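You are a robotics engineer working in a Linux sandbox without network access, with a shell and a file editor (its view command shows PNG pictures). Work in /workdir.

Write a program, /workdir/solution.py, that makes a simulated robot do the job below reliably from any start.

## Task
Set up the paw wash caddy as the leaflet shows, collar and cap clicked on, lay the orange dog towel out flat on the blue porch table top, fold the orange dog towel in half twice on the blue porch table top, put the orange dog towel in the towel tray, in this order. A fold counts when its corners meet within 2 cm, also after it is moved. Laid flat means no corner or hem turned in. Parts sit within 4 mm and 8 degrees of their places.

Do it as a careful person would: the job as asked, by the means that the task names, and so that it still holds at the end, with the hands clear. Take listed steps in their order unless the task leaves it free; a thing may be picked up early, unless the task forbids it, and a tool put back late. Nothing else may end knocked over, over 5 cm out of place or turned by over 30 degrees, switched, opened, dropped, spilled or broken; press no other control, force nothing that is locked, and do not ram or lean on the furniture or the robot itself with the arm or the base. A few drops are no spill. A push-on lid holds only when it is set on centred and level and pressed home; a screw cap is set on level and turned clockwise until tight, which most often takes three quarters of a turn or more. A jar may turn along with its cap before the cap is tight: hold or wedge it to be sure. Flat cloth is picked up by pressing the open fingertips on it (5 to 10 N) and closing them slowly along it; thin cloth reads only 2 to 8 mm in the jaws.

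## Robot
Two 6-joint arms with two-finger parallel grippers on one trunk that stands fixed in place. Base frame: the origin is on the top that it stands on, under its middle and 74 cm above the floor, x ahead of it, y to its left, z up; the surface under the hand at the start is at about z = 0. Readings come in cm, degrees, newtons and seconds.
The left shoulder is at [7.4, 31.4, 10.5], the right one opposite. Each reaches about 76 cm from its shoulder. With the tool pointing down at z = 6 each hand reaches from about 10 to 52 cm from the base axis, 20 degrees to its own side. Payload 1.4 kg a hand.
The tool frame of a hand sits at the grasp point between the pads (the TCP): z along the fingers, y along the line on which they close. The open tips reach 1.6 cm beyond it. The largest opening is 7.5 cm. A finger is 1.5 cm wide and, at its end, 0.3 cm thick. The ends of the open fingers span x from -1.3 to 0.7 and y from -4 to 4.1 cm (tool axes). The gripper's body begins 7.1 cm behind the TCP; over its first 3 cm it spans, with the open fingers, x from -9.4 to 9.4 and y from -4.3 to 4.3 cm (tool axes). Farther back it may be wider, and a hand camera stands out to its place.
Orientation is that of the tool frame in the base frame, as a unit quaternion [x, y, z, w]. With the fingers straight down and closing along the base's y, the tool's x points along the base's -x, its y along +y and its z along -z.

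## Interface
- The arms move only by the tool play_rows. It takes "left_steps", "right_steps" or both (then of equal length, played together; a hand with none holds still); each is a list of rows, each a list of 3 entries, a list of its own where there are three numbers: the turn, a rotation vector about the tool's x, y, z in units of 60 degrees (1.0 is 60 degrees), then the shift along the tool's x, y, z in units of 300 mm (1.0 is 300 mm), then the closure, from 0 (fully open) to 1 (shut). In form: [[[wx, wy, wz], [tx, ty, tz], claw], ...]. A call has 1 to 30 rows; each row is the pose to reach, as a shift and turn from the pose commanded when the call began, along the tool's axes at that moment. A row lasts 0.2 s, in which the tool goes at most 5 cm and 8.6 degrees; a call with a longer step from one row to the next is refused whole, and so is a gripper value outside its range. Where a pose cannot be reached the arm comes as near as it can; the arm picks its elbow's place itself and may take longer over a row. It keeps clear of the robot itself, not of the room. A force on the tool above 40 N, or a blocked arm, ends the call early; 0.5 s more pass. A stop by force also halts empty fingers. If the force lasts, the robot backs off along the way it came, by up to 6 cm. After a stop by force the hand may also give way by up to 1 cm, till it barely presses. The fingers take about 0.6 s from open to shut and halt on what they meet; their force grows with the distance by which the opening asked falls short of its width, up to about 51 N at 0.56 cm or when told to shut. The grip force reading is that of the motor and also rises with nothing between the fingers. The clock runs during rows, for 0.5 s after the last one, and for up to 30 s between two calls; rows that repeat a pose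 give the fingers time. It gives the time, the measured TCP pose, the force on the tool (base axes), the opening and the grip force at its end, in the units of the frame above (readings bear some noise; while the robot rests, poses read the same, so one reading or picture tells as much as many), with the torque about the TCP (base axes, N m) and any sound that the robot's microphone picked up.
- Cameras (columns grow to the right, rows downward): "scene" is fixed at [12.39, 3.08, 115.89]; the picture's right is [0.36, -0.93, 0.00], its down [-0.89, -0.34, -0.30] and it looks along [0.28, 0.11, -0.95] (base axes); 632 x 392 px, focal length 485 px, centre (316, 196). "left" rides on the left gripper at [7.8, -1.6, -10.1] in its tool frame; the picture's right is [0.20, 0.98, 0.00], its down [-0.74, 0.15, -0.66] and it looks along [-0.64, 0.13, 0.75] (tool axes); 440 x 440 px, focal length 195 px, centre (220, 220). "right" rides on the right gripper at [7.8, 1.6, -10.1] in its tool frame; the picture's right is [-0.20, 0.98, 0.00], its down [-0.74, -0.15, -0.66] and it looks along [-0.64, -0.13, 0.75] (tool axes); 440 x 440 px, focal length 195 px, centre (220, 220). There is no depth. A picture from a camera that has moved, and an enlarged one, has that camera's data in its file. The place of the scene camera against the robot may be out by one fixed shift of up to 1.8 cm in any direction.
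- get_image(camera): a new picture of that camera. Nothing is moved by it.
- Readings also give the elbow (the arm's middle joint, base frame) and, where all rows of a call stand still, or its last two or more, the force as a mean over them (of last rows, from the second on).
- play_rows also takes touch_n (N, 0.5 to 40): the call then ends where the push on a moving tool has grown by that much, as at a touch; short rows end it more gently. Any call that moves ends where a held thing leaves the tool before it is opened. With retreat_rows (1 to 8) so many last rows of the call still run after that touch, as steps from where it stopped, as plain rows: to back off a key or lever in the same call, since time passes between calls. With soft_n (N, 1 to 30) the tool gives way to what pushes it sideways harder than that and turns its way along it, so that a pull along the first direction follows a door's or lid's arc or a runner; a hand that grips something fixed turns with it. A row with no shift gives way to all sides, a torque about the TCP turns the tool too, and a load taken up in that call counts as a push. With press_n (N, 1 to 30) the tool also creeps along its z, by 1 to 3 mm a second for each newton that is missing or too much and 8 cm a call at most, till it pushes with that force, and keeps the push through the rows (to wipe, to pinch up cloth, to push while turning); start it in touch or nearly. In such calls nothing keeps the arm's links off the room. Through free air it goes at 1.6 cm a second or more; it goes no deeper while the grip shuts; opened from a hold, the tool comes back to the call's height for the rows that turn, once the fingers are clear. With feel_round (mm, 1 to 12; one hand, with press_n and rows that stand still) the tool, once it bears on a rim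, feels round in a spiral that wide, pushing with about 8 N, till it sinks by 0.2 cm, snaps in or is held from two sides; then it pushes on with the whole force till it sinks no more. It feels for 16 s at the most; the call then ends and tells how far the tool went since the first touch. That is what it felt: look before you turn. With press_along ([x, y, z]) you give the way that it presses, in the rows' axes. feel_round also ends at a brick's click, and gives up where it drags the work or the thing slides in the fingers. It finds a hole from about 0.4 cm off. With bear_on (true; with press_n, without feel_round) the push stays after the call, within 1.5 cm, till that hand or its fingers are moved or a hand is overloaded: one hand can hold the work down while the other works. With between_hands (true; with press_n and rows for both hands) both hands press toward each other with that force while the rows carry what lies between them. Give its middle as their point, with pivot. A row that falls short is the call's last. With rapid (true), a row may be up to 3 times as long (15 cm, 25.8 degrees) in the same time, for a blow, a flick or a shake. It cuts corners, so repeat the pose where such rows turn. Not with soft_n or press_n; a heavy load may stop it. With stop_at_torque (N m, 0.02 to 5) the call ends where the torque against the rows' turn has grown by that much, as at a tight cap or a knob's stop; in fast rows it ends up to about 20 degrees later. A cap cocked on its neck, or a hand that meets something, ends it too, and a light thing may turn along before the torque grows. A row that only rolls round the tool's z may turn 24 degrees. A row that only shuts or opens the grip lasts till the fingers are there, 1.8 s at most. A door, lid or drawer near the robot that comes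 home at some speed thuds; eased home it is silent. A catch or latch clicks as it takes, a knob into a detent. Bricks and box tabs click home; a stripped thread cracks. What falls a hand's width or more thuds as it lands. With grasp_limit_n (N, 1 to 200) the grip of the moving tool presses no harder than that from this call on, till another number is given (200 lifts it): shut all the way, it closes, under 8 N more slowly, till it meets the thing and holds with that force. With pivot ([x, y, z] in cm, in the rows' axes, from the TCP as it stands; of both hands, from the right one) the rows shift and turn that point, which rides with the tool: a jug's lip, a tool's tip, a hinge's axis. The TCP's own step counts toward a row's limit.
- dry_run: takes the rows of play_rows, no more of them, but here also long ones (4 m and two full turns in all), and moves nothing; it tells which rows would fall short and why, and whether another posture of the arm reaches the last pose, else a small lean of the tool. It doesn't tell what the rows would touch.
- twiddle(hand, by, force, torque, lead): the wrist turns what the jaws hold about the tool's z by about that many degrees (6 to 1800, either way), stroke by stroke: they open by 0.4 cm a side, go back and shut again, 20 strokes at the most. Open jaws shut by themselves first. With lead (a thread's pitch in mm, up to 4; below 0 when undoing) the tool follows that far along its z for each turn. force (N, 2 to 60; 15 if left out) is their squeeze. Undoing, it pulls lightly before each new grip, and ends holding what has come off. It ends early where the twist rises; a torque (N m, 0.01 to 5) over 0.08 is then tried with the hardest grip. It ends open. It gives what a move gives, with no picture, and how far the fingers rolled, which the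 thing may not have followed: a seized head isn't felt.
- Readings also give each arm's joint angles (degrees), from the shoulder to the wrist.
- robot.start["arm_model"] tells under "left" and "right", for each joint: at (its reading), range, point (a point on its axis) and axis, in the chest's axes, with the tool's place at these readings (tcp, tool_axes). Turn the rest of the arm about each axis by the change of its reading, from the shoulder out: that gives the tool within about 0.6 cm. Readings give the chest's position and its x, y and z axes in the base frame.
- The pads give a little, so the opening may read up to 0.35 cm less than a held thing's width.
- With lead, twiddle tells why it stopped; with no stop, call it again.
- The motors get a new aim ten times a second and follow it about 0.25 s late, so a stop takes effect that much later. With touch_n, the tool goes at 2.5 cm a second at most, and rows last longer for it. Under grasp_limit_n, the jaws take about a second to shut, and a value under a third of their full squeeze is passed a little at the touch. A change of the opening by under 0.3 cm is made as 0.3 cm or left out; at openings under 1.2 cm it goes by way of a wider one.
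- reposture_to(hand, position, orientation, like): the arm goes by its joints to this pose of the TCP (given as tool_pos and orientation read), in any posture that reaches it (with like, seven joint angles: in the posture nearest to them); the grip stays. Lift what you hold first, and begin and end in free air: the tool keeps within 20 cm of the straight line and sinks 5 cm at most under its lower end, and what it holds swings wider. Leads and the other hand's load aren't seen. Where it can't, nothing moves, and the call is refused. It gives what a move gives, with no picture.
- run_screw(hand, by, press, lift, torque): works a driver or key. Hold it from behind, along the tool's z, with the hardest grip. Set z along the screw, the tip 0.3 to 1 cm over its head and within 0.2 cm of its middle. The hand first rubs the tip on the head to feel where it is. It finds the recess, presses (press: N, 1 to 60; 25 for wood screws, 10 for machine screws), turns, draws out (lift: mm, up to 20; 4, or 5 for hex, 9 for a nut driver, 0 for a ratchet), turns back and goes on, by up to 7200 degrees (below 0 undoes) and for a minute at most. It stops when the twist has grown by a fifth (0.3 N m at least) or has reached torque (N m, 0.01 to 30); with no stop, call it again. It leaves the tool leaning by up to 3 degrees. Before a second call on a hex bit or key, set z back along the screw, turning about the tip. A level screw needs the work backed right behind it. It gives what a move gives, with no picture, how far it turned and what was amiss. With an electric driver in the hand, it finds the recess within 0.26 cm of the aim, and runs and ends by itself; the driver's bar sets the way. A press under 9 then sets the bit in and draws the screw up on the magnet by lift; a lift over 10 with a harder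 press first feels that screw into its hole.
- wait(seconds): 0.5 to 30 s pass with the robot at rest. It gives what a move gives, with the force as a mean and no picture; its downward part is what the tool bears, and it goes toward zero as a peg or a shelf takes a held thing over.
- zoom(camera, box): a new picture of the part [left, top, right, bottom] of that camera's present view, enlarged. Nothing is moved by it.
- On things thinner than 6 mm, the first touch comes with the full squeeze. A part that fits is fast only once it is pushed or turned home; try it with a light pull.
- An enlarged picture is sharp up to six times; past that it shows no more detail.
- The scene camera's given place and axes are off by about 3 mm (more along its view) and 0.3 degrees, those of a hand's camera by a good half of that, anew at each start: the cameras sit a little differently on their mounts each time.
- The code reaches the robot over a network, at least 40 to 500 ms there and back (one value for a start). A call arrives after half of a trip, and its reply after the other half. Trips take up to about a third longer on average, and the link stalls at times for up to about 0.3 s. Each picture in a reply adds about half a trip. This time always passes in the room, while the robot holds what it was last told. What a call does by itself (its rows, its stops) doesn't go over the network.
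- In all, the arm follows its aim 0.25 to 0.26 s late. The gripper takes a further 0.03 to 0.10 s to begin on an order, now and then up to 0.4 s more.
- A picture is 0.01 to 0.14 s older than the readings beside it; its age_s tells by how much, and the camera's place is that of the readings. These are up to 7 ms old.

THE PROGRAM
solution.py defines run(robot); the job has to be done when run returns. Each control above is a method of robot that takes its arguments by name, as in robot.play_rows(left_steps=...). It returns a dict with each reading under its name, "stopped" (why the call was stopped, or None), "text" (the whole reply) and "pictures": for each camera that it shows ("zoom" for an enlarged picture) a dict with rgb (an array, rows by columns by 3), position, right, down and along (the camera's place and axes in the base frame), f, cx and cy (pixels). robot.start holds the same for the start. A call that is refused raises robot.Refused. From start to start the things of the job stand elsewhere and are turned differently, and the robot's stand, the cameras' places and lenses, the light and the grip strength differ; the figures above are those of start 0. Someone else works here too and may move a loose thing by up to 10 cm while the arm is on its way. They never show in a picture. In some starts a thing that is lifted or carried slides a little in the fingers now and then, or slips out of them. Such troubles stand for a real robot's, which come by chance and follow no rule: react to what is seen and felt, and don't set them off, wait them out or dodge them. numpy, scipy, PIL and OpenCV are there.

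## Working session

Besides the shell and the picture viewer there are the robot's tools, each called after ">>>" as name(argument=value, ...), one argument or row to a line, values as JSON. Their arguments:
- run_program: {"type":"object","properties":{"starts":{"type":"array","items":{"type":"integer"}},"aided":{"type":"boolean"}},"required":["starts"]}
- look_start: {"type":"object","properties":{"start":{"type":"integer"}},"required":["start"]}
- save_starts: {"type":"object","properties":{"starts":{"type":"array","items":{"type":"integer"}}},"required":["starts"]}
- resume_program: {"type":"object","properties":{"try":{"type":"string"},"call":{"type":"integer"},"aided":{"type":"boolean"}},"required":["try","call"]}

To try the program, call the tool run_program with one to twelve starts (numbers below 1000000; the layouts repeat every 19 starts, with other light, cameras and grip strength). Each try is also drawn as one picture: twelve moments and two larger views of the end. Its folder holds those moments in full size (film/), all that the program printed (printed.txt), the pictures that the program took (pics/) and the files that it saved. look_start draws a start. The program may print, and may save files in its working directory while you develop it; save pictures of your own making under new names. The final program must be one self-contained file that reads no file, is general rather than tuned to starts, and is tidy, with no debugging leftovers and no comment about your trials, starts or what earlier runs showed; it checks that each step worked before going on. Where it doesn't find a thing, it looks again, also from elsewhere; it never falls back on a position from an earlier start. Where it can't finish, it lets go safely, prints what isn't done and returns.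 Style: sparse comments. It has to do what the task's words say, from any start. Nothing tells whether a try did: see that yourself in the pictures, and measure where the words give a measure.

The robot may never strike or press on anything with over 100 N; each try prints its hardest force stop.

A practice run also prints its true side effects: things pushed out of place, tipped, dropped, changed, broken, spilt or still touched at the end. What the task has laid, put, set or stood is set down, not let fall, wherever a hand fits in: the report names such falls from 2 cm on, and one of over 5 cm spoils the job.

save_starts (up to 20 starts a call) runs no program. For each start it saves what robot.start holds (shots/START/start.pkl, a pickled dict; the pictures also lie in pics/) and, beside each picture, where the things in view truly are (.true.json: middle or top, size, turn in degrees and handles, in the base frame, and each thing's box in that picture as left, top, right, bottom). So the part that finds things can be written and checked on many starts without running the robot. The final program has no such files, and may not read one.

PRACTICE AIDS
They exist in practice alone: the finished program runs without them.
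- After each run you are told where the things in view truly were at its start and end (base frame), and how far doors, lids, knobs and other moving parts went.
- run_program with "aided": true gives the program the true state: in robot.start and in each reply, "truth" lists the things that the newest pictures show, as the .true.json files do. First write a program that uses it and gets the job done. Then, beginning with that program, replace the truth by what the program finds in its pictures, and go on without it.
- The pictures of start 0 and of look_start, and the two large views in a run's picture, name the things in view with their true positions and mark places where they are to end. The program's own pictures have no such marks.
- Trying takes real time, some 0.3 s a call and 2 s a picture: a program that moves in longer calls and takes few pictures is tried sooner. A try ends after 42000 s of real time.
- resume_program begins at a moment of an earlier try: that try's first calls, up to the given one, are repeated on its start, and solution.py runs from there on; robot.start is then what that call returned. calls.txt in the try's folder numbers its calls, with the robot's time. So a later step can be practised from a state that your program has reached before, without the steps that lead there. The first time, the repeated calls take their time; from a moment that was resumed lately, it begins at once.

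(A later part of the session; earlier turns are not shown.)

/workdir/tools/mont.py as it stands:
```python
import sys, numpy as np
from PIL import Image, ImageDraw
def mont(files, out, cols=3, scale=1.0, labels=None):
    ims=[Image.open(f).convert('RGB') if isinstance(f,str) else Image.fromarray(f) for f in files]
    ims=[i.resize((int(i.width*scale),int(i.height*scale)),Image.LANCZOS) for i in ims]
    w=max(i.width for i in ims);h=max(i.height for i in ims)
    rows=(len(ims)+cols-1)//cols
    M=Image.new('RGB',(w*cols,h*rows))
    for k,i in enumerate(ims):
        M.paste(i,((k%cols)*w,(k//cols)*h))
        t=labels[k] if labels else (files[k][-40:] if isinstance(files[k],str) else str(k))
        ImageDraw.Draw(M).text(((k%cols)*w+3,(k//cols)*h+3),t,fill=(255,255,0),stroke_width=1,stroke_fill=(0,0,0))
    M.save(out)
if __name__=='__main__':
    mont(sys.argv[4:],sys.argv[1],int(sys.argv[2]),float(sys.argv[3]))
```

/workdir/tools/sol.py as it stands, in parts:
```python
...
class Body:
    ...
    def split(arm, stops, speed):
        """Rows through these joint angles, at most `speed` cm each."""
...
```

>>> run_program(
  starts=[142,143,144,145,146,147,148,149,150,151,152,153],
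  aided=true,
)

```text
start 142: the program ran to its end; ended at 1630 s after 921 calls; force stops 0; side effects: none; picture: runs/143_start142/film.png
truly, at the start (base frame, cm): paw washer middle [26.9, 17.6, 4.1], turned 14.0 degrees; paw soap middle [30.8, 28.3, 5.0], turned -26.0 degrees; paw balm stick middle [27.2, 35.5, 3.8], turned -86.0 degrees; mud brush middle [35.9, 49.8, 3.5], turned 65.0 degrees; bristle liner middle [33.9, 37.1, 4.5], turned 29.0 degrees; splash collar middle [41.3, 14.7, 1.4], turned -109.0 degrees; balm cap middle [36.0, 55.3, 1.1], turned 32.0 degrees; orange dog towel middle [45.0, -5.2, 2.2], its own corners [[49.2, -7.7, 0.3], [55.3, 0.5, 0.3], [50.0, -4.5, 4.6], [37.1, -21.6, 1.5]], 28% lying open; blue porch table top top [57.5, 0.0, 0.0], turned -180.0 degrees; tray top [40.0, -35.0, 0.4], turned -90.0 degrees; towel tray middle [40.0, -35.0, 1.5], turned -90.0 degrees; paw wash caddy middle [50.0, 29.5, 1.5], turned -90.0 degrees
truly, at the end (base frame, cm): paw washer middle [53.1, 32.9, 4.6], turned 41.0 degrees; paw soap middle [54.0, 25.3, 5.5], turned -46.0 degrees; paw balm stick middle [45.9, 25.1, 4.3], turned -129.0 degrees; mud brush middle [45.1, 32.8, 4.0], turned 34.0 degrees; bristle liner middle [53.1, 32.9, 5.4], turned -5.0 degrees; splash collar middle [53.1, 32.9, 8.9], turned -81.0 degrees; balm cap middle [45.9, 25.1, 7.5], turned -16.0 degrees; orange dog towel middle [36.4, -2.5, 0.8], its own corners [[47.3, -19.4, 0.3], [31.7, -14.6, 0.6], [20.4, 13.2, 0.3], [46.5, 17.3, 0.3]], 72% lying open; blue porch table top top [57.5, 0.0, 0.0], turned -180.0 degrees; tray top [40.0, -35.0, 0.4], turned -90.0 degrees; towel tray middle [40.0, -35.0, 1.5], turned -90.0 degrees; paw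 wash caddy middle [49.9, 29.5, 1.5], turned -90.0 degrees
Spreading the towel goes on after this: the right hand cannot reach [ 34. -35.  26.]

start 143: the program ran to its end; ended at 1887 s after 861 calls; force stops 0; side effects: none; picture: runs/143_start143/film.png
truly, at the start (base frame, cm): paw washer middle [32.6, 27.6, 4.1], turned -110.0 degrees; paw soap middle [30.5, 18.6, 5.0], turned -151.0 degrees; paw balm stick middle [43.9, 9.7, 3.8], turned 4.0 degrees; mud brush middle [23.3, 20.6, 3.5], turned 19.0 degrees; bristle liner middle [31.7, 37.0, 4.5], turned 178.0 degrees; splash collar middle [43.8, 45.5, 1.4], turned -131.0 degrees; balm cap middle [28.9, 42.9, 1.1], turned -38.0 degrees; orange dog towel middle [46.2, 2.2, 2.3], its own corners [[49.8, 0.7, 0.3], [54.5, 10.8, 0.3], [49.2, 4.8, 5.5], [42.4, -12.4, 0.3]], 25% lying open; blue porch table top top [57.5, 0.0, 0.0], turned -180.0 degrees; tray top [40.0, -35.0, 0.4], turned -90.0 degrees; towel tray middle [40.0, -35.0, 1.5], turned -90.0 degrees; paw wash caddy middle [50.0, 29.5, 1.5], turned -90.0 degrees; leaflet middle [74.1, 32.7, 13.3], turned -99.0 degrees
truly, at the end (base frame, cm): paw washer middle [53.1, 32.9, 4.6], turned -101.0 degrees; paw soap middle [54.0, 25.1, 5.5], turned -122.0 degrees; paw balm stick middle [45.8, 25.1, 4.3], turned 88.0 degrees; mud brush middle [45.4, 32.9, 4.0], turned 12.0 degrees; balm cap middle [45.8, 25.1, 7.5], turned -76.0 degrees; orange dog towel middle [36.4, 1.4, 1.6], its own corners [[47.8, -8.1, 0.3], [38.6, 5.0, 1.1], [44.4, 3.9, 0.3], [43.0, -6.3, 0.3]], 32% lying open; blue porch table top top [57.5, 0.0, 0.0], turned -180.0 degrees; tray top [40.0, -35.0, 0.4], turned -90.0 degrees; paw wash caddy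 middle [50.0, 29.5, 1.5], turned -90.0 degrees
Spreading the towel goes on after this: play_rows was refused: row 24 steps farther than a row can; nothing moved
Spreading the towel goes on after this: play_rows was refused: row 1 steps farther than a row can; nothing moved
Spreading the towel goes on after this: the fingers missed the towel

start 144: the program ran to its end; ended at 1643 s after 836 calls; force stops 0; side effects: none; picture: runs/143_start144/film.png
truly, at the start (base frame, cm): paw washer middle [41.4, 15.8, 4.1], turned -104.0 degrees; paw soap middle [28.0, 37.0, 5.0], turned -48.0 degrees; paw balm stick middle [30.8, 8.4, 3.8], turned -162.0 degrees; mud brush middle [30.3, 44.5, 3.5], turned 147.0 degrees; bristle liner middle [24.3, 27.3, 4.5], turned -81.0 degrees; splash collar middle [50.2, 50.4, 1.4], turned -28.0 degrees; balm cap middle [26.8, 19.2, 1.1], turned 136.0 degrees; orange dog towel middle [48.2, -3.1, 2.2], its own corners [[52.0, -6.0, 0.3], [58.7, 4.5, 0.3], [52.3, -2.2, 3.8], [43.6, -17.4, 0.3]], 27% lying open; blue porch table top top [57.5, 0.0, 0.0], turned -180.0 degrees; tray top [40.0, -35.0, 0.4], turned -90.0 degrees; towel tray middle [40.0, -35.0, 1.5], turned -90.0 degrees; paw wash caddy middle [50.0, 29.5, 1.5], turned -90.0 degrees
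truly, at the end (base frame, cm): paw washer middle [53.2, 33.0, 4.6], turned -78.0 degrees; paw soap middle [54.1, 25.3, 5.5], turned -92.0 degrees; paw balm stick middle [46.2, 25.1, 4.3], turned -126.0 degrees; mud brush middle [45.4, 32.7, 4.0], turned 120.0 degrees; bristle liner middle [53.3, 33.0, 5.4], turned -107.0 degrees; splash collar middle [53.2, 33.0, 8.9], turned -49.0 degrees; balm cap middle [46.2, 25.1, 7.5], turned 147.0 degrees; orange dog towel middle [28.1, 1.6, 0.8], its own corners [[27.1, -21.8, 1.8], [44.9, -10.2, 0.4], [26.2, 24.4, 1.3], [33.1, 17.3, 0.3]], 57% lying open; blue porch table top top [57.5, 0.0, 0.0], turned -180.0 degrees; towel tray middle [40.0, -35.0, 1.5], turned -90.0 degrees; paw wash caddy middle [50.0, 29.5, 1.5], turned -90.0 degrees
Spreading the towel goes on after this: the fingers missed the towel

start 145: the program ran to its end; ended at 1711 s after 907 calls; force stops 0; side effects: none; picture: runs/143_start145/film.png
truly, at the start (base frame, cm): paw washer middle [32.3, 5.9, 4.1], turned 176.0 degrees; paw soap middle [25.3, 29.3, 5.0], turned 2.0 degrees; paw balm stick middle [34.9, 15.8, 3.8], turned -2.0 degrees; mud brush middle [31.0, 33.1, 3.5], turned 152.0 degrees; bristle liner middle [37.9, 29.0, 4.5], turned -98.0 degrees; splash collar middle [44.6, 49.1, 1.4], turned -167.0 degrees; balm cap middle [35.0, 52.1, 1.1], turned 51.0 degrees; orange dog towel middle [42.3, -0.8, 2.2], its own corners [[48.3, -0.3, 0.3], [51.7, 8.2, 0.3], [46.1, 0.0, 6.0], [32.0, -15.2, 2.3]], 26% lying open; blue porch table top top [57.5, 0.0, 0.0], turned -180.0 degrees; tray top [40.0, -35.0, 0.4], turned -90.0 degrees; towel tray middle [40.0, -35.0, 1.5], turned -90.0 degrees; paw wash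 caddy middle [50.0, 29.5, 1.5], turned -90.0 degrees
truly, at the end (base frame, cm): paw washer middle [53.3, 32.8, 4.6], turned -139.0 degrees; paw soap middle [54.2, 25.1, 5.5], turned -42.0 degrees; paw balm stick middle [46.2, 25.2, 4.3], turned 20.0 degrees; mud brush middle [45.5, 32.8, 4.0], turned 149.0 degrees; bristle liner middle [53.1, 32.7, 5.4], turned -114.0 degrees; splash collar middle [53.3, 32.8, 8.9], turned 178.0 degrees; balm cap middle [46.2, 25.2, 7.5], turned 7.0 degrees; orange dog towel middle [46.6, -2.6, 0.8], its own corners [[55.7, -19.7, 0.3], [51.3, -23.8, 0.4], [27.1, 8.8, 0.3], [51.9, 20.2, 0.4]], 68% lying open; blue porch table top top [57.5, 0.0, 0.0], turned -180.0 degrees; paw wash caddy middle [50.1, 29.5, 1.5], turned -90.0 degrees; leaflet middle [70.9, 18.2, 13.3], turned -88.0 degrees; towel tray middle [40.0, -35.0, 1.5], turned -90.0 degrees
Spreading the towel goes on after this: the fingers missed the towel
Spreading the towel goes on after this: the towel slipped out of the fingers
Spreading the towel goes on after this: the fingers missed the towel

start 146: the program ran to its end; ended at 792 s after 581 calls; force stops 0; side effects: none; picture: runs/143_start146/film.png
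truly, at the start (base frame, cm): paw washer middle [35.0, 18.2, 4.1], turned -166.0 degrees; paw soap middle [34.2, 9.9, 5.0], turned 145.0 degrees; paw balm stick middle [25.1, 20.5, 3.8], turned -127.0 degrees; mud brush middle [39.0, 36.3, 3.5], turned 163.0 degrees; bristle liner middle [32.5, 31.2, 4.5], turned 99.0 degrees; splash collar middle [31.5, 44.2, 1.4], turned -4.0 degrees; balm cap middle [32.3, 52.9, 1.1], turned -130.0 degrees; orange dog towel middle [40.1, -4.9, 2.1], its own corners [[45.3, -5.2, 0.3], [49.5, 2.1, 0.3], [46.1, -5.8, 2.7], [35.3, -22.7, 0.3]], 29% lying open; blue porch table top top [57.5, 0.0, 0.0], turned -180.0 degrees; tray top [40.0, -35.0, 0.4], turned -90.0 degrees; towel tray middle [40.0, -35.0, 1.5], turned -90.0 degrees; paw wash caddy middle [50.0, 29.5, 1.5], turned -90.0 degrees
truly, at the end (base frame, cm): paw washer middle [53.8, 32.7, 4.6], turned -102.0 degrees; paw soap middle [55.0, 25.3, 5.5], turned 176.0 degrees; paw balm stick middle [46.8, 25.1, 4.3], turned -121.0 degrees; mud brush middle [46.0, 32.5, 4.0], turned 158.0 degrees; bristle liner middle [53.8, 32.8, 5.4], turned 89.0 degrees; splash collar middle [53.8, 32.7, 8.9], turned -29.0 degrees; balm cap middle [26.9, 55.4, 1.1], turned 67.0 degrees; orange dog towel middle [40.1, -4.9, 2.1], its own corners [[45.3, -5.2, 0.3], [49.5, 2.1, 0.3], [46.1, -5.8, 2.7], [35.3, -22.7, 0.3]], 29% lying open; blue porch table top top [57.5, 0.0, 0.0], turned -180.0 degrees; tray top [40.0, -35.0, 0.4], turned -90.0 degrees; towel tray middle [40.0, -35.0, 1.5], turned -90.0 degrees; paw wash caddy middle [50.8, 29.4, 1.5], turned -88.0 degrees
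Fitting the cap goes on after this: the left hand was stopped on its way: stopped in row 1 (left hand): the held thing left the tool; the commanded pose is now the measured one
Fitting the cap goes on after this: the cap does not go in
Fitting the cap goes on after this: the cap does not go in
Fitting the cap goes on after this: the place for the cap is not where it was
Fitting the cap goes on after this: the place for the cap is not where it was
Fitting the cap goes on after this: the place for the cap is not where it was
Fitting the cap goes on after this: the cap does not go in
stopped

start 147: the program ran to its end; ended at 1817 s after 981 calls; force stops 0; side effects: none; picture: runs/143_start147/film.png
truly, at the start (base frame, cm): paw washer middle [35.6, 12.6, 4.1], turned 131.0 degrees; paw soap middle [24.9, 20.2, 5.0], turned 24.0 degrees; paw balm stick middle [31.7, 34.7, 3.8], turned 56.0 degrees; mud brush middle [27.9, 42.5, 3.5], turned 9.0 degrees; bristle liner middle [31.2, 25.2, 4.5], turned -180.0 degrees; splash collar middle [38.6, 48.0, 1.4], turned 14.0 degrees; balm cap middle [36.8, 21.0, 1.1], turned -3.0 degrees; orange dog towel middle [40.8, -1.5, 2.4], its own corners [[45.6, -3.1, 0.3], [50.4, 7.3, 0.3], [44.4, 0.3, 6.7], [34.9, -17.8, 2.0]], 24% lying open; blue porch table top top [57.5, 0.0, 0.0], turned -180.0 degrees; tray top [40.0, -35.0, 0.4], turned -90.0 degrees; towel tray middle [40.0, -35.0, 1.5], turned -90.0 degrees; paw wash caddy middle [50.0, 29.5, 1.5], turned -90.0 degrees
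truly, at the end (base frame, cm): paw washer middle [53.2, 32.6, 4.6], turned 154.0 degrees; paw soap middle [54.3, 25.2, 5.5], turned 15.0 degrees; paw balm stick middle [46.0, 25.0, 4.3], turned 35.0 degrees; mud brush middle [45.4, 32.7, 4.0], turned -16.0 degrees; bristle liner middle [53.2, 32.5, 5.4], turned 173.0 degrees; splash collar middle [53.2, 32.6, 8.9], turned 29.0 degrees; balm cap middle [46.0, 25.0, 7.5], turned 6.0 degrees; orange dog towel middle [30.4, 11.4, 1.2], its own corners [[37.8, 1.7, 0.9], [38.2, 1.8, 0.3], [34.9, 2.4, 2.1], [36.2, 1.3, 1.5]], 27% lying open; blue porch table top top [57.5, 0.0, 0.0], turned -180.0 degrees; paw wash caddy middle [50.1, 29.5, 1.5], turned -89.0 degrees; towel tray middle [40.0, -35.0, 1.5], turned -90.0 degrees; leaflet middle [72.4, 17.7, 13.3], turned -80.0 degrees
Spreading the towel goes on after this: the towel slipped out of the fingers

start 148: the program ran to its end; ended at 1912 s after 1021 calls; force stops 0; side effects: none; picture: runs/143_start148/film.png
truly, at the start (base frame, cm): paw washer middle [45.7, 15.4, 4.1], turned -65.0 degrees; paw soap middle [27.4, 25.9, 5.0], turned -28.0 degrees; paw balm stick middle [31.8, 35.3, 3.8], turned -84.0 degrees; mud brush middle [36.7, 50.0, 3.5], turned -19.0 degrees; bristle liner middle [37.2, 35.2, 4.5], turned -96.0 degrees; splash collar middle [27.7, 50.8, 1.4], turned 16.0 degrees; balm cap middle [33.3, 18.8, 1.1], turned 70.0 degrees; orange dog towel middle [45.4, -6.2, 2.0], its own corners [[48.1, -9.2, 0.3], [58.0, -3.4, 0.3], [50.1, -19.7, 0.3], [29.3, -14.8, 0.5]], 38% lying open; blue porch table top top [57.5, 0.0, 0.0], turned -180.0 degrees; tray top [40.0, -35.0, 0.4], turned -90.0 degrees; towel tray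 middle [40.0, -35.0, 1.5], turned -90.0 degrees; paw wash caddy middle [50.0, 29.5, 1.5], turned -90.0 degrees
truly, at the end (base frame, cm): paw washer middle [53.3, 32.8, 4.6], turned -41.0 degrees; paw soap middle [54.3, 25.3, 5.5], turned -53.0 degrees; paw balm stick middle [46.2, 25.2, 4.3], turned -100.0 degrees; mud brush middle [45.6, 32.8, 4.0], turned -48.0 degrees; bristle liner middle [53.2, 32.8, 5.4], turned -102.0 degrees; splash collar middle [53.3, 32.8, 8.9], turned -54.0 degrees; balm cap middle [46.2, 25.2, 7.5], turned 86.0 degrees; orange dog towel middle [38.7, -1.7, 0.3], its own corners [[52.0, -22.5, 0.5], [25.2, -21.9, 0.3], [26.4, 19.6, 0.3], [51.5, 14.7, 0.3]], 97% lying open; blue porch table top top [57.5, 0.0, 0.0], turned -180.0 degrees; tray top [40.0, -35.0, 0.4], turned -90.0 degrees; paw wash caddy middle [50.2, 29.5, 1.5], turned -89.0 degrees; towel tray middle [40.0, -35.0, 1.5], turned -90.0 degrees; leaflet middle [77.2, 31.1, 13.3], turned -79.0 degrees
Fitting the liner goes on after this: the left hand cannot reach [55. 33. 19.]

start 149: the program ran to its end; ended at 1791 s after 1052 calls; force stops 0; side effects: none; picture: runs/143_start149/film.png
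truly, at the start (base frame, cm): paw washer middle [30.3, 20.0, 4.1], turned 67.0 degrees; paw soap middle [27.6, 36.8, 5.0], turned -40.0 degrees; paw balm stick middle [37.8, 28.5, 3.8], turned -23.0 degrees; mud brush middle [31.1, 53.1, 3.5], turned -59.0 degrees; bristle liner middle [37.7, 34.7, 4.5], turned -111.0 degrees; splash collar middle [45.2, 48.1, 1.4], turned -128.0 degrees; balm cap middle [27.7, 43.5, 1.1], turned -32.0 degrees; orange dog towel middle [36.2, -3.3, 2.3], its own corners [[39.1, -7.5, 0.3], [49.7, -2.4, 0.3], [40.7, -5.4, 5.9], [19.2, -12.7, 0.3]], 27% lying open; blue porch table top top [57.5, 0.0, 0.0], turned -180.0 degrees; tray top [40.0, -35.0, 0.4], turned -90.0 degrees; towel tray middle [40.0, -35.0, 1.5], turned -90.0 degrees; paw wash caddy middle [50.0, 29.5, 1.5], turned -90.0 degrees
truly, at the end (base frame, cm): paw washer middle [53.8, 32.9, 4.6], turned 90.0 degrees; paw soap middle [54.6, 25.1, 5.5], turned -91.0 degrees; paw balm stick middle [46.6, 25.1, 4.3], turned -27.0 degrees; mud brush middle [45.9, 32.8, 4.0], turned -99.0 degrees; bristle liner middle [53.9, 33.0, 5.4], turned -141.0 degrees; splash collar middle [53.8, 32.9, 8.9], turned -152.0 degrees; balm cap middle [46.6, 25.1, 7.5], turned -72.0 degrees; orange dog towel middle [41.7, -34.0, 1.6], its own corners [[30.7, -38.5, 2.2], [33.1, -40.4, 2.1], [31.9, -40.4, 0.8], [30.9, -39.5, 1.9]], 26% lying open; blue porch table top top [57.5, 0.0, 0.0], turned -180.0 degrees; tray top [40.0, -35.0, 0.4], turned -90.0 degrees; towel tray middle [40.0, -35.0, 1.5], turned -90.0 degrees; paw wash caddy middle [50.6, 29.5, 1.5], turned -91.0 degrees
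Fitting the balm goes on after this: the left hand cannot reach [48. 24. 11.]

start 150: the program ran to its end; ended at 1779 s after 1000 calls; force stops 0; side effects: none; picture: runs/143_start150/film.png
truly, at the start (base frame, cm): paw washer middle [47.3, 14.7, 4.1], turned -106.0 degrees; paw soap middle [22.6, 24.4, 5.0], turned -88.0 degrees; paw balm stick middle [27.7, 11.1, 3.8], turned -162.0 degrees; mud brush middle [29.0, 33.8, 3.5], turned -119.0 degrees; bristle liner middle [30.5, 26.0, 4.5], turned 25.0 degrees; splash collar middle [36.8, 48.6, 1.4], turned -166.0 degrees; balm cap middle [37.5, 13.2, 1.1], turned -142.0 degrees; orange dog towel middle [40.9, -4.5, 2.3], its own corners [[44.7, -7.5, 0.3], [53.1, 0.5, 0.3], [43.8, -4.0, 6.4], [29.0, -17.9, 0.8]], 24% lying open; blue porch table top top [57.5, 0.0, 0.0], turned -180.0 degrees; tray top [40.0, -35.0, 0.4], turned -90.0 degrees; towel tray middle [40.0, -35.0, 1.5], turned -90.0 degrees; paw wash caddy middle [50.0, 29.5, 1.5], turned -90.0 degrees; leaflet middle [79.7, 24.8, 13.3], turned -100.0 degrees
truly, at the end (base frame, cm): paw washer middle [53.5, 33.0, 4.6], turned -88.0 degrees; paw soap middle [54.2, 25.2, 5.5], turned -141.0 degrees; paw balm stick middle [46.3, 25.5, 4.3], turned -128.0 degrees; mud brush middle [45.9, 33.2, 4.0], turned -145.0 degrees; bristle liner middle [53.5, 33.0, 5.4], turned -12.0 degrees; splash collar middle [53.5, 33.0, 8.9], turned 161.0 degrees; balm cap middle [46.3, 25.5, 7.5], turned -120.0 degrees; orange dog towel middle [44.3, -0.3, 0.3], its own corners [[61.3, 17.6, 0.3], [34.4, 22.5, 0.5], [27.8, -18.7, 0.3], [54.9, -22.5, 1.1]], 100% lying open; blue porch table top top [57.5, 0.0, 0.0], turned -180.0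 degrees; tray top [40.0, -35.0, 0.4], turned -90.0 degrees; paw wash caddy middle [50.3, 29.8, 1.5], turned -93.0 degrees; towel tray middle [40.0, -35.0, 1.5], turned -90.0 degrees; leaflet middle [79.7, 24.8, 13.3], turned -100.0 degrees
Fitting the soap goes on after this: the soap does not go in
Fitting the soap goes on after this: the soap does not go in
Spreading the towel goes on after this: the fingers missed the towel

start 151: the program ran to its end; ended at 1916 s after 866 calls; force stops 0; side effects: none; picture: runs/143_start151/film.png
truly, at the start (base frame, cm): paw washer middle [35.3, 30.5, 4.1], turned 83.0 degrees; paw soap middle [47.7, 14.7, 5.0], turned 70.0 degrees; paw balm stick middle [26.7, 29.4, 3.8], turned -65.0 degrees; mud brush middle [46.9, 46.0, 3.5], turned 24.0 degrees; bristle liner middle [29.7, 8.1, 4.5], turned -111.0 degrees; splash collar middle [33.4, 39.4, 1.4], turned 160.0 degrees; balm cap middle [25.5, 42.9, 1.1], turned -122.0 degrees; orange dog towel middle [45.2, -5.7, 2.3], its own corners [[49.9, -9.0, 0.3], [58.1, -1.7, 0.3], [49.7, -7.5, 5.8], [30.0, -17.0, 0.5]], 26% lying open; blue porch table top top [57.5, 0.0, 0.0], turned -180.0 degrees; tray top [40.0, -35.0, 0.4], turned -90.0 degrees; towel tray middle [40.0, -35.0, 1.5], turned -90.0 degrees; paw wash caddy middle [50.0, 29.5, 1.5], turned -90.0 degrees
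truly, at the end (base frame, cm): paw washer middle [53.2, 32.8, 4.6], turned 77.0 degrees; paw soap middle [54.2, 25.2, 5.5], turned 84.0 degrees; paw balm stick middle [46.0, 25.1, 4.3], turned -97.0 degrees; mud brush middle [45.2, 32.6, 4.0], turned 6.0 degrees; bristle liner middle [53.0, 32.7, 5.4], turned -66.0 degrees; splash collar middle [53.2, 32.8, 8.9], turned 145.0 degrees; balm cap middle [46.0, 25.1, 7.5], turned -180.0 degrees; orange dog towel middle [29.9, -2.1, 0.6], its own corners [[32.4, -24.7, 2.2], [37.0, -16.7, 0.3], [27.1, 21.7, 0.9], [44.6, 13.0, 0.3]], 61% lying open; blue porch table top top [57.5, 0.0, 0.0], turned -180.0 degrees; tray top [40.0, -35.0, 0.4], turned -90.0 degrees; towel tray middle [40.0, -35.0, 1.5], turned -90.0 degrees; paw wash caddy middle [50.0, 29.5, 1.5], turned -90.0 degrees
Spreading the towel goes on after this: the fingers missed the towel

start 152: the program ran to its end; ended at 1738 s after 895 calls; force stops 0; side effects: none; picture: runs/143_start152/film.png
truly, at the start (base frame, cm): paw washer middle [33.2, 16.3, 4.1], turned -171.0 degrees; paw soap middle [40.1, 14.3, 5.0], turned -91.0 degrees; paw balm stick middle [25.1, 26.0, 3.8], turned -87.0 degrees; mud brush middle [35.9, 61.5, 3.5], turned -83.0 degrees; bristle liner middle [35.2, 34.5, 4.5], turned 108.0 degrees; splash collar middle [41.6, 52.7, 1.4], turned 80.0 degrees; balm cap middle [37.3, 44.9, 1.1], turned -124.0 degrees; orange dog towel middle [43.2, -6.3, 2.2], its own corners [[46.9, -9.4, 0.3], [55.0, -4.7, 0.3], [47.7, -6.1, 3.4], [32.2, -20.8, 0.3]], 28% lying open; blue porch table top top [57.5, 0.0, 0.0], turned -180.0 degrees; tray top [40.0, -35.0, 0.4], turned -90.0 degrees; towel tray middle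 [40.0, -35.0, 1.5], turned -90.0 degrees; paw wash caddy middle [50.0, 29.5, 1.5], turned -90.0 degrees
truly, at the end (base frame, cm): paw washer middle [53.4, 32.8, 4.6], turned -138.0 degrees; paw soap middle [54.5, 25.2, 5.5], turned -72.0 degrees; paw balm stick middle [46.5, 24.8, 4.3], turned -113.0 degrees; mud brush middle [45.6, 32.5, 4.0], turned -132.0 degrees; bristle liner middle [53.6, 32.9, 5.4], turned 104.0 degrees; splash collar middle [53.4, 32.8, 8.9], turned 52.0 degrees; balm cap middle [46.5, 24.8, 7.5], turned -156.0 degrees; orange dog towel middle [42.5, -2.7, 0.3], its own corners [[60.7, -19.4, 0.8], [34.1, -24.7, 0.3], [25.6, 14.9, 0.3], [52.2, 19.6, 1.0]], 97% lying open; blue porch table top top [57.5, 0.0, 0.0], turned -180.0 degrees; paw wash caddy middle [50.4, 29.4, 1.5], turned -89.0 degrees; towel tray middle [40.0, -35.0, 1.5], turned -90.0 degrees; leaflet middle [79.7, 21.3, 13.3], turned -96.0 degrees
Fitting the brush goes on after this: the left hand cannot reach [47. 32. 12.]
Folding the towel goes on after this: the corner of the towel is not where it was

start 153: the program ran to its end; ended at 1727 s after 950 calls; force stops 0; side effects: none; picture: runs/143_start153/film.png
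truly, at the start (base frame, cm): paw washer middle [35.4, 25.7, 4.1], turned -41.0 degrees; paw soap middle [37.3, 17.8, 5.0], turned -82.0 degrees; paw balm stick middle [24.9, 28.3, 3.8], turned 156.0 degrees; mud brush middle [42.4, 42.4, 3.5], turned 105.0 degrees; bristle liner middle [32.1, 35.5, 4.5], turned -106.0 degrees; splash collar middle [28.6, 49.1, 1.4], turned -148.0 degrees; balm cap middle [42.7, 52.8, 1.1], turned -133.0 degrees; orange dog towel middle [42.1, -5.3, 2.3], its own corners [[46.0, -7.9, 0.3], [51.5, 2.0, 0.3], [47.5, -4.9, 6.5], [37.0, -19.8, 0.5]], 25% lying open; blue porch table top top [57.5, 0.0, 0.0], turned -180.0 degrees; tray top [40.0, -35.0, 0.4], turned -90.0 degrees; towel tray middle [40.0, -35.0, 1.5], turned -90.0 degrees; paw wash caddy middle [50.0, 29.5, 1.5], turned -90.0 degrees
truly, at the end (base frame, cm): paw washer middle [53.3, 32.8, 4.6], turned 12.0 degrees; paw soap middle [54.2, 25.2, 5.5], turned -67.0 degrees; paw balm stick middle [46.3, 25.3, 4.3], turned 123.0 degrees; mud brush middle [45.4, 32.8, 4.0], turned 90.0 degrees; splash collar middle [53.3, 32.8, 8.9], turned 175.0 degrees; balm cap middle [46.3, 25.3, 7.5], turned -172.0 degrees; orange dog towel middle [46.3, -0.6, 1.0], its own corners [[41.0, 15.3, 2.5], [48.6, 19.9, 1.8], [31.2, -8.7, 0.4], [53.4, -23.3, 0.3]], 52% lying open; blue porch table top top [57.5, 0.0, 0.0], turned -180.0 degrees; tray top [40.0, -35.0, 0.4], turned -90.0 degrees; paw wash caddy middle [50.2, 29.5, 1.5], turned -90.0 degrees; towel tray middle [40.0, -35.0, 1.5], turned -90.0 degrees; leaflet middle [72.4, 24.0, 13.3], turned -96.0 degrees
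Spreading the towel goes on after this: the towel slipped out of the fingers
Spreading the towel goes on after this: the towel slipped out of the fingers
```

```bash
cd /workdir; cat > tools/cyc.py <<'E'
"""cyc.py RUNGLOB: one line per fold cycle"""
import sys,re,glob,ast,numpy as np
np.set_printoptions(suppress=True,precision=1,floatmode='fixed',linewidth=250,sign='+')
def mx(c): return np.linalg.norm(c[:,None,:2]-c[:,:2],axis=2).max()
def cycles(pat):
  out=[]
  for R in sorted(glob.glob('/workdir/runs/'+pat+'*')):
    cur=None; lifts=0; combs=0; t0=0; P0={}
    for l in open(R+'/log.txt'):
        h=re.match(r'\[(\d+) t=(\d+) r=(\d+)\]',l)
        if not h: continue
        if 'PARAMS0' in l: lifts=combs=0; t0=int(h[3]); P0=ast.literal_eval(l.split('PARAMS0')[1].strip())
        if re.search(r'\] towel \[',l): lifts+=1
        if '] comb' in l: combs+=1
        m=re.search(r'TOWEL (\w+) (\[\[.*\]\]) top (\S+)',l)
        if m:
            c=np.array(ast.literal_eval(m.group(2))); st=m.group(1)
            if st=='flat':
                order=[int(np.argmax((c-c.mean(0))[:,:2]@d)) for d in ([-1,1],[1,1],[1,-1],[-1,-1])]
                cur=dict(run=R,call=int(h[1]),P=P0,lifts=lifts-1,combs=combs,secs=int(h[3])-t0,grips=[]); out.append(cur)
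            if cur is not None: cur[st]=c[order]; cur[st+'_call']=int(h[1]); cur[st+'_top']=float(m[3])
        m=re.search(r'\] grip (.*)',l)
        if m and cur is not None and lifts==cur['lifts']+1+('half' in cur)+('quarter' in cur): cur['grips'].append(m[1])
  return out
if __name__=='__main__':
  for o in cycles(sys.argv[1]):
    s='%s %4d L%2d c%d %4ds'%(o['run'][-3:],o['call'],o['lifts'],o['combs'],o['secs'])
    if 'half' in o:
        H=o['half'][:,:2]; s+=' H %.1f %s%s'%(max(np.linalg.norm(H[0]-H[1]),np.linalg.norm(H[3]-H[2])),H[0]-H[1],H[3]-H[2])
    if 'quarter' in o:
        Q=o['quarter'][:,:2]; s+=' Q %.1f %s%s%s t%.1f'%(mx(Q),*(Q[[0,1,3]]-Q[2]),o['quarter_top'])
    if 'tray' in o:
        T=o['tray'][:,:2]@np.array([[0,1],[-1,0]]); s+=' T %.1f %s%s%s g%s'%(mx(T),*(T[[0,1,3]]-T[2]),o['grips'][-1])
    print(s)
E
python3 tools/cyc.py 143; ls runs/143*/*round_* | sed 's/.*round_//' | sort | uniq -c
```

```text
142  527 L12 c9 2219s H 2.1 [+1.3 -1.7][+0.1 +0.3] Q 2.8 [-0.7 -0.3][-2.6 +0.3][+0.2 +0.2] t3.4 T 2.8 [-1.2 -1.2][-2.6 -0.6][+0.2 -1.0] g0.83
142  762 L 6 c0 1115s H 2.7 [+2.5 -0.9][+1.0 -0.3] Q 3.1 [+0.4 -1.9][-2.0 -0.6][+1.1 -0.2] t4.8 T 3.3 [+0.3 -1.4][-1.5 -1.4][+1.1 +0.7] g0.83
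143  707 L21 c3 3562s H 1.1 [+0.8 -0.8][+0.0 +0.3] Q 1.9 [-1.1 -1.0][-1.7 -0.5][+0.0 +0.3] t3.7
144  631 L16 c12 3137s H 1.8 [+0.1 -1.8][-0.7 +0.9] Q 1.4 [+0.4 +0.0][+0.2 +1.4][+0.0 +0.5] t3.4 T 2.0 [-1.0 -0.7][+0.0 +1.0][-0.8 +0.2] g0.9
145  351 L 2 c0  409s H 1.9 [+0.1 -1.9][+0.1 -0.2] Q 1.6 [+0.3 -0.2][-0.8 +0.9][+0.3 -0.1] t3.6 T 1.9 [+0.1 -1.6][-1.0 -0.1][+0.6 -1.1] g0.47 0.38
145  619 L 6 c0 1272s H 1.2 [-0.1 -1.2][+0.0 -0.2] Q 1.2 [-1.0 -0.5][-0.6 +0.6][-0.1 -0.2] t3.5 T 1.6 [-0.5 -0.9][+0.7 +0.2][+0.6 -0.2] g0.89
147  440 L 5 c3 1037s H 1.2 [+0.1 -1.2][+0.0 +0.1] Q 1.8 [-0.5 -0.7][-1.8 +0.4][+0.0 +0.1] t4.0 T 2.5 [-1.3 -0.8][-2.4 -0.6][-0.5 -0.2] g0.48 0.42
147  883 L16 c6 2797s H 2.5 [+1.6 -1.9][-0.4 -0.1] Q 3.4 [-2.0 -0.5][-3.3 +0.6][-0.4 -0.1] t3.2
148  460 L 5 c2 1010s H 1.5 [+0.1 -1.5][+0.3 +0.1] Q 1.1 [+0.5 -0.3][+0.8 +0.7][+0.4 +0.0] t4.0 T 2.4 [+1.7 -1.0][+2.4 +0.4][+1.0 -1.0] g0.86
148  638 L 3 c0  527s H 1.4 [+0.1 -1.4][-0.1 +0.2] Q 1.5 [-0.7 -0.1][-1.1 +1.0][-0.1 +0.2] t3.5 T 2.2 [-1.0 -2.0][-0.9 -0.7][+0.1 -1.0] g0.9
148  844 L 3 c0  504s H 1.7 [+0.1 -1.7][+0.3 -0.4] Q 1.6 [+0.9 -0.5][+0.9 +1.1][+0.5 -0.2] t3.8 T 1.7 [+0.3 -1.2][+0.8 +0.4][+0.0 -1.0] g0.83
149  504 L 8 c1 1378s H 2.0 [+0.0 -2.0][-0.2 +0.1] Q 2.1 [-2.0 -0.5][-2.0 +0.1][-0.2 +0.1] t3.4 T 2.1 [-1.9 -0.5][-1.9 -0.1][+0.1 +0.2] g0.99
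149  699 L 4 c1  742s H 1.5 [+0.1 -1.5][-0.4 +0.2] Q 2.7 [-1.9 -0.7][-2.7 +0.4][-0.3 +0.1] t3.0 T 2.4 [-1.5 -1.3][-2.1 +0.1][+0.0 -1.0] g0.92
149  936 L 6 c1 1119s H 1.2 [-0.6 -1.0][-0.2 -0.4] Q 2.4 [-0.6 -1.0][+0.5 +1.1][-0.1 -0.3] t5.2 T 3.1 [-1.9 -1.2][+0.0 +1.2][-0.9 -1.0] g0.88
150  459 L 2 c0  298s H 1.6 [+1.3 -1.0][+0.2 +0.2] Q 3.7 [-2.0 -2.2][-3.1 -1.7][+0.0 +0.4] t3.6
150  740 L10 c6 1850s H 2.0 [+1.5 -1.3][-0.1 +0.1] Q 3.0 [-2.1 -1.4][-3.0 +0.4][+0.0 +0.1] t2.9 T 5.4 [-5.0 -0.9][-5.3 +1.0][-0.9 -0.4] g0.85
151  386 L 4 c0  640s H 2.5 [+1.9 -1.6][+0.9 -0.2] Q 1.9 [+1.8 +0.7][+0.1 +1.2][+0.7 -0.4] t3.8 T 4.6 [-0.6 -2.9][-1.2 -1.4][-1.6 -4.3] g0.87
151  622 L 4 c1  981s H 1.7 [-0.1 -1.7][+0.2 +0.3] Q 1.6 [+0.1 +0.4][+0.8 +1.4][+0.1 +0.3] t3.8 T 2.0 [-1.4 -0.5][+0.1 +0.8][-1.0 -0.7] g0.87
152  387 L 3 c0  495s H 2.5 [+1.8 -1.8][-0.5 -0.4] Q 2.6 [+1.6 +1.3][-0.4 +0.9][-0.4 -0.3] t4.4
152  654 L 8 c0 1669s H 1.6 [-0.1 -1.6][-0.6 +0.7] Q 1.7 [+0.0 +0.8][+0.7 +1.6][-0.5 +0.6] t3.6 T 2.6 [+1.0 +1.0][+2.1 +1.4][-0.3 +0.3] g0.97
153  440 L 7 c0 1147s H 1.1 [+0.2 -1.1][+0.4 -0.3] Q 1.4 [+0.1 -0.4][+0.4 +1.0][+0.3 -0.4] t4.0 T 2.5 [-0.7 -1.2][+0.5 +1.0][-0.1 -1.4] g0.86
153  658 L 3 c1  677s H 1.8 [-0.3 -1.8][+0.2 -0.2] Q 1.0 [+0.0 +0.9][+0.0 +0.7][+0.0 -0.1] t4.0 T 0.8 [+0.1 +0.4][+0.4 +0.7][+0.1 +0.1] g0.5 0.49
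     10 half_left.pkl
     10 half_right.pkl
     21 quarter.pkl
     18 tray.pkl
```

```bash
cd /workdir && grep -E "pair.*(toward|outward)|\] comb|flat\?|TOWEL (flat)|FAILED|STOPPED|grip|edge" runs/143_start144/log.txt | cut -c1-170 | head -90; python3 tools/mont.py v/a.png 6 1.3 $(ls runs/143_start144/d*sheet.jpg | head -18)
```

```text
[56 t=94 r=118] grip 5.46 5.6 35.3
[57 t=94 r=119] gripped [ 0.12  0.06 -0.06] [-0.65  0.5 ] 0.77 -0.9 [ 0.02 -0.09 -0.16]
[89 t=138 r=188] grip 4.21 4.4 7.9
[90 t=138 r=189] gripped [ 0.08  0.13 -0.02] [-0.48  0.27] 0.82 1.6 [ 0.14  0.32 -0.07]
[124 t=185 r=266] grip 5.75 6.0 33.3
[125 t=185 r=267] gripped [-0.02 -0.04  0.04] [-0.11  0.11] 0.98 0.3 [-0.37  0.29  0.18]
[161 t=231 r=354] grip 3.7 3.8 32.8
[162 t=231 r=355] gripped [-0.    0.18 -0.04] [-0.13 -0.12] 0.63 -0.8 [-0.08  0.29  0.01]
[199 t=284 r=444] grip 2.28 2.4 33.1
[200 t=284 r=444] gripped [ 0.07 -0.1  -0.02] [ 0.07 -0.23] 0.92 -0.2 [-0.1   0.33 -0.01]
[229 t=320 r=510] grip 2.49 2.6 36.6
[230 t=320 r=510] gripped [ 0.   -0.01 -0.04] [-0.04 -0.11] 0.83 0.2 [-0.14 -0.11 -0.03]
[259 t=357 r=572] grip 2.52 2.5135642904730178 26.1
[260 t=357 r=573] gripped [-0.    0.15  0.  ] [-0.01 -0.13] 1.0 -0.3 [-0.24  0.03 -0.03]
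[316 t=438 r=698] edge 19.0 [21.5  -1.55  0.  ]
[319 t=440 r=703] pair 3.5 [58.15  4.3   0.  ] [ 44.35 -16.7    0.  ] 25.12846990964616 outward
[326 t=458 r=785] grip 1.15 0.64
[337 t=486 r=934] pair 3.3 [34.45 12.25  0.  ] [ 51.1 -20.6   0. ] 36.82858943809796 toward
[344 t=506 r=983] grip 0.0 0.5
[351 t=517 r=1052] grip 0.29
[360 t=539 r=1147] pair 3.2 [42.55 20.5   0.  ] [ 47.05 -13.1    0.  ] 33.899999999999686 outward
[367 t=557 r=1183] grip 0.45 0.6
[375 t=580 r=1259] pair 5.7 [27.1 19.3  0. ] [ 29.05 -21.95   0.  ] 41.29606518785982 toward
[382 t=598 r=1288] grip 0.35 0.49
[384 t=605 r=1315] comb
[391 t=625 r=1368] flat? [[35.0, 22.8], [61.7, 17.5], [54.6, -21.9], [27.4, -18.1]] [-0.06  0.14 -1.29  0.26] 0.33 0.49 0.96 1.003
[391 t=625 r=1370] pair 5.7 [35.2  22.75  0.  ] [ 27.55 -17.9    0.  ] 41.363570929018806 toward
[398 t=643 r=1413] grip 0.42 0.0
[405 t=653 r=1485] grip 0.41
[407 t=661 r=1539] comb
[414 t=681 r=1651] pair 4.5 [30.7 14.8  0. ] [ 31.45 -23.3    0.  ] 38.10738117477994 toward
[421 t=699 r=1715] grip 0.49 0.27
[429 t=719 r=1799] flat? [[20.7, 18.9], [47.8, 18.8], [50.6, -19.6], [23.6, -19.9]] [-0.3  -0.22 -2.92 -2.43] 0.35 1.78 0.52 0.985
[429 t=719 r=1801] pair 4.8 [20.95 18.7   0.  ] [ 23.65 -20.     0.  ] 38.794071712053785 toward
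[436 t=734 r=1854] grip 0.43 0.41
[438 t=742 r=1910] comb
[445 t=767 r=2006] flat? [[34.8, 21.4], [55.5, 18.9], [54.6, -21.9], [30.1, -20.1]] [-6.38 -2.74 -0.62  0.37] 0.7 0.79 1.88 0.82
[445 t=767 r=2008] pair 5.5 [34.9 21.4  0. ] [ 30.25 -20.     0.  ] 41.66032285040489 toward
[452 t=784 r=2050] grip 0.43 0.36
[454 t=792 r=2103] comb
[461 t=812 r=2192] flat? [[30.2, 19.8], [53.1, 19.6], [54.3, -21.5], [30.1, -22.0]] [-4.38 -3.1  -0.29  0.33] 0.34 0.83 0.91 0.883
[461 t=812 r=2194] pair 5.8 [30.25 19.6   0.  ] [ 29.95 -21.95   0.  ] 41.55108301837591 toward
[468 t=829 r=2239] grip 0.34 0.49
[470 t=836 r=2290] comb
[477 t=857 r=2372] flat? [[27.5, 19.9], [55.4, 18.0], [54.1, -21.8], [27.1, -21.9]] [-0.33  0.59 -1.65  0.41] 0.19 0.51 1.53 0.995
[477 t=857 r=2374] pair 5.7 [27.55 19.9   0.  ] [ 27.25 -21.95   0.  ] 41.85107525500351 toward
[484 t=874 r=2420] grip 0.45 0.22
[486 t=881 r=2467] comb
[493 t=901 r=2538] flat? [[29.3, 17.9], [53.8, 19.1], [55.5, -21.4], [32.2, -23.9]] [-3.87 -2.78 -0.86  0.5 ] 0.44 0.17 1.41 0.87
[493 t=901 r=2543] pair 6.0 [29.35 17.8   0.  ] [ 32.2 -23.9   0. ] 41.79727861954612 toward
[500 t=922 r=2588] grip 0.32 0.0
[507 t=934 r=2651] grip 0.0
[514 t=944 r=2715] grip 0.38
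[517 t=953 r=2767] comb
[528 t=978 r=2841] flat? [[27.3, 16.0], [55.3, 19.7], [60.7, -21.2], [33.9, -25.3]] [-0.2   0.95 -0.17  0.44] 0.36 0.3 0.78 1.026
[528 t=978 r=2847] pair 5.9 [27.4 16.   0. ] [ 33.7 -24.8   0. ] 41.283531825656205 toward
[535 t=999 r=2893] grip 0.38 0.45
[537 t=1006 r=2936] comb
[548 t=1032 r=3019] pair 5.1 [27.4 15.7  0. ] [ 35.35 -25.1    0.  ] 41.56732490791257 toward
[555 t=1053 r=3077] grip 0.31 0.48
[557 t=1060 r=3124] comb
[568 t=1087 r=3208] flat? [[32.5, 22.6], [54.8, 21.9], [53.8, -20.0], [30.0, -18.8]] [-4.92 -3.49  0.06  0.48] 0.88 0.92 0.52 0.857
[568 t=1087 r=3210] pair 4.7 [32.5 22.6  0. ] [ 30.25 -18.65   0.  ] 41.31131806176084 toward
[575 t=1102 r=3260] grip 0.43 0.0
[582 t=1113 r=3335] grip 0.39
[584 t=1120 r=3372] comb
[592 t=1140 r=3460] flat? [[28.7, 17.5], [53.0, 18.8], [53.7, -22.2], [31.6, -24.4]] [-5.09 -3.04 -0.43  0.6 ] 0.34 0.62 0.54 0.874
[592 t=1140 r=3464] pair 5.1 [28.9  17.35  0.  ] [ 31.6  -24.35   0.  ] 41.78731865051846 toward
[599 t=1160 r=3501] grip 0.0 0.43
[606 t=1171 r=3555] grip 0.45
[608 t=1179 r=3590] comb
[615 t=1204 r=3695] pair 5.3 [58.15 17.35  0.  ] [ 52.9 -22.4   0. ] 40.095199213870615 outward
[622 t=1222 r=3734] grip 0.42 0.29
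[624 t=1230 r=3773] comb
[630 t=1248 r=3834] flat? [[25.2, 18.7], [52.5, 18.4], [54.3, -21.4], [27.3, -23.1]] [-0.23  0.   -1.55  0.49] 0.28 0.63 0.76 1.005
[631 t=1248 r=3835] TOWEL flat [[52.9, 18.3, 0.4], [25.7, 18.6, 0.3], [27.9, -23.1, 0.3], [54.4, -21.4, 0.6]] top 1.2
[641 t=1269 r=3896] grip 0.29 0.25
[664 t=1296 r=3999] folded? [[21.6, 19.5], [35.2, 19.7], [37.7, -21.0], [24.1, -22.1]] [ 0.29 -0.01 -0.63 -0.05] 1.005 ledge 2.7
[664 t=1296 r=3999] true? 2 [ 0.05 -0.31] [0.58 0.36] beyond 0.68 ledge 2.7
[672 t=1309 r=4035] grip 0.5
[690 t=1335 r=4150] folded? [[22.2, 19.8], [36.9, 21.1], [37.6, 0.6], [23.9, 0.3]] [-1.1   1.11 -0.21  0.1 ] 1.018 ledge 1.5
[690 t=1335 r=4150] true? 4 [-0.63  0.01] beyond 0.63 ledge 1.53
[712 t=1373 r=4221] grip 0.9
[760 t=1455 r=4405] flat? [[34.1, -25.3], [54.6, -28.3], [52.4, -44.9], [30.8, -40.0]] [-12.25 -10.58 -20.67 -19.27] 0.66 3.96 0.57 0.299
[766 t=1484 r=4506] grip 0.62
[775 t=1504 r=4590] flat? [[24.1, -5.3], [49.5, 4.7], [51.4, -9.7], [30.0, -18.0]] [-13.24 -12.79 -18.41 -14.12] 0.83 1.23 0.94 0.315
[775 t=1504 r=4597] pair 4.1 [48.7  4.3  0. ] [ 30.4  -17.45   0.  ] 28.424505272739445 toward
[782 t=1529 r=4689] grip 0.78 0.38
[791 t=1552 r=4859] pair 3.9 [40.   7.9  0. ] [ 24.4 -16.1   0. ] 28.62446506050358 toward
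[798 t=1570 r=4933] grip 0.92 0.41
```

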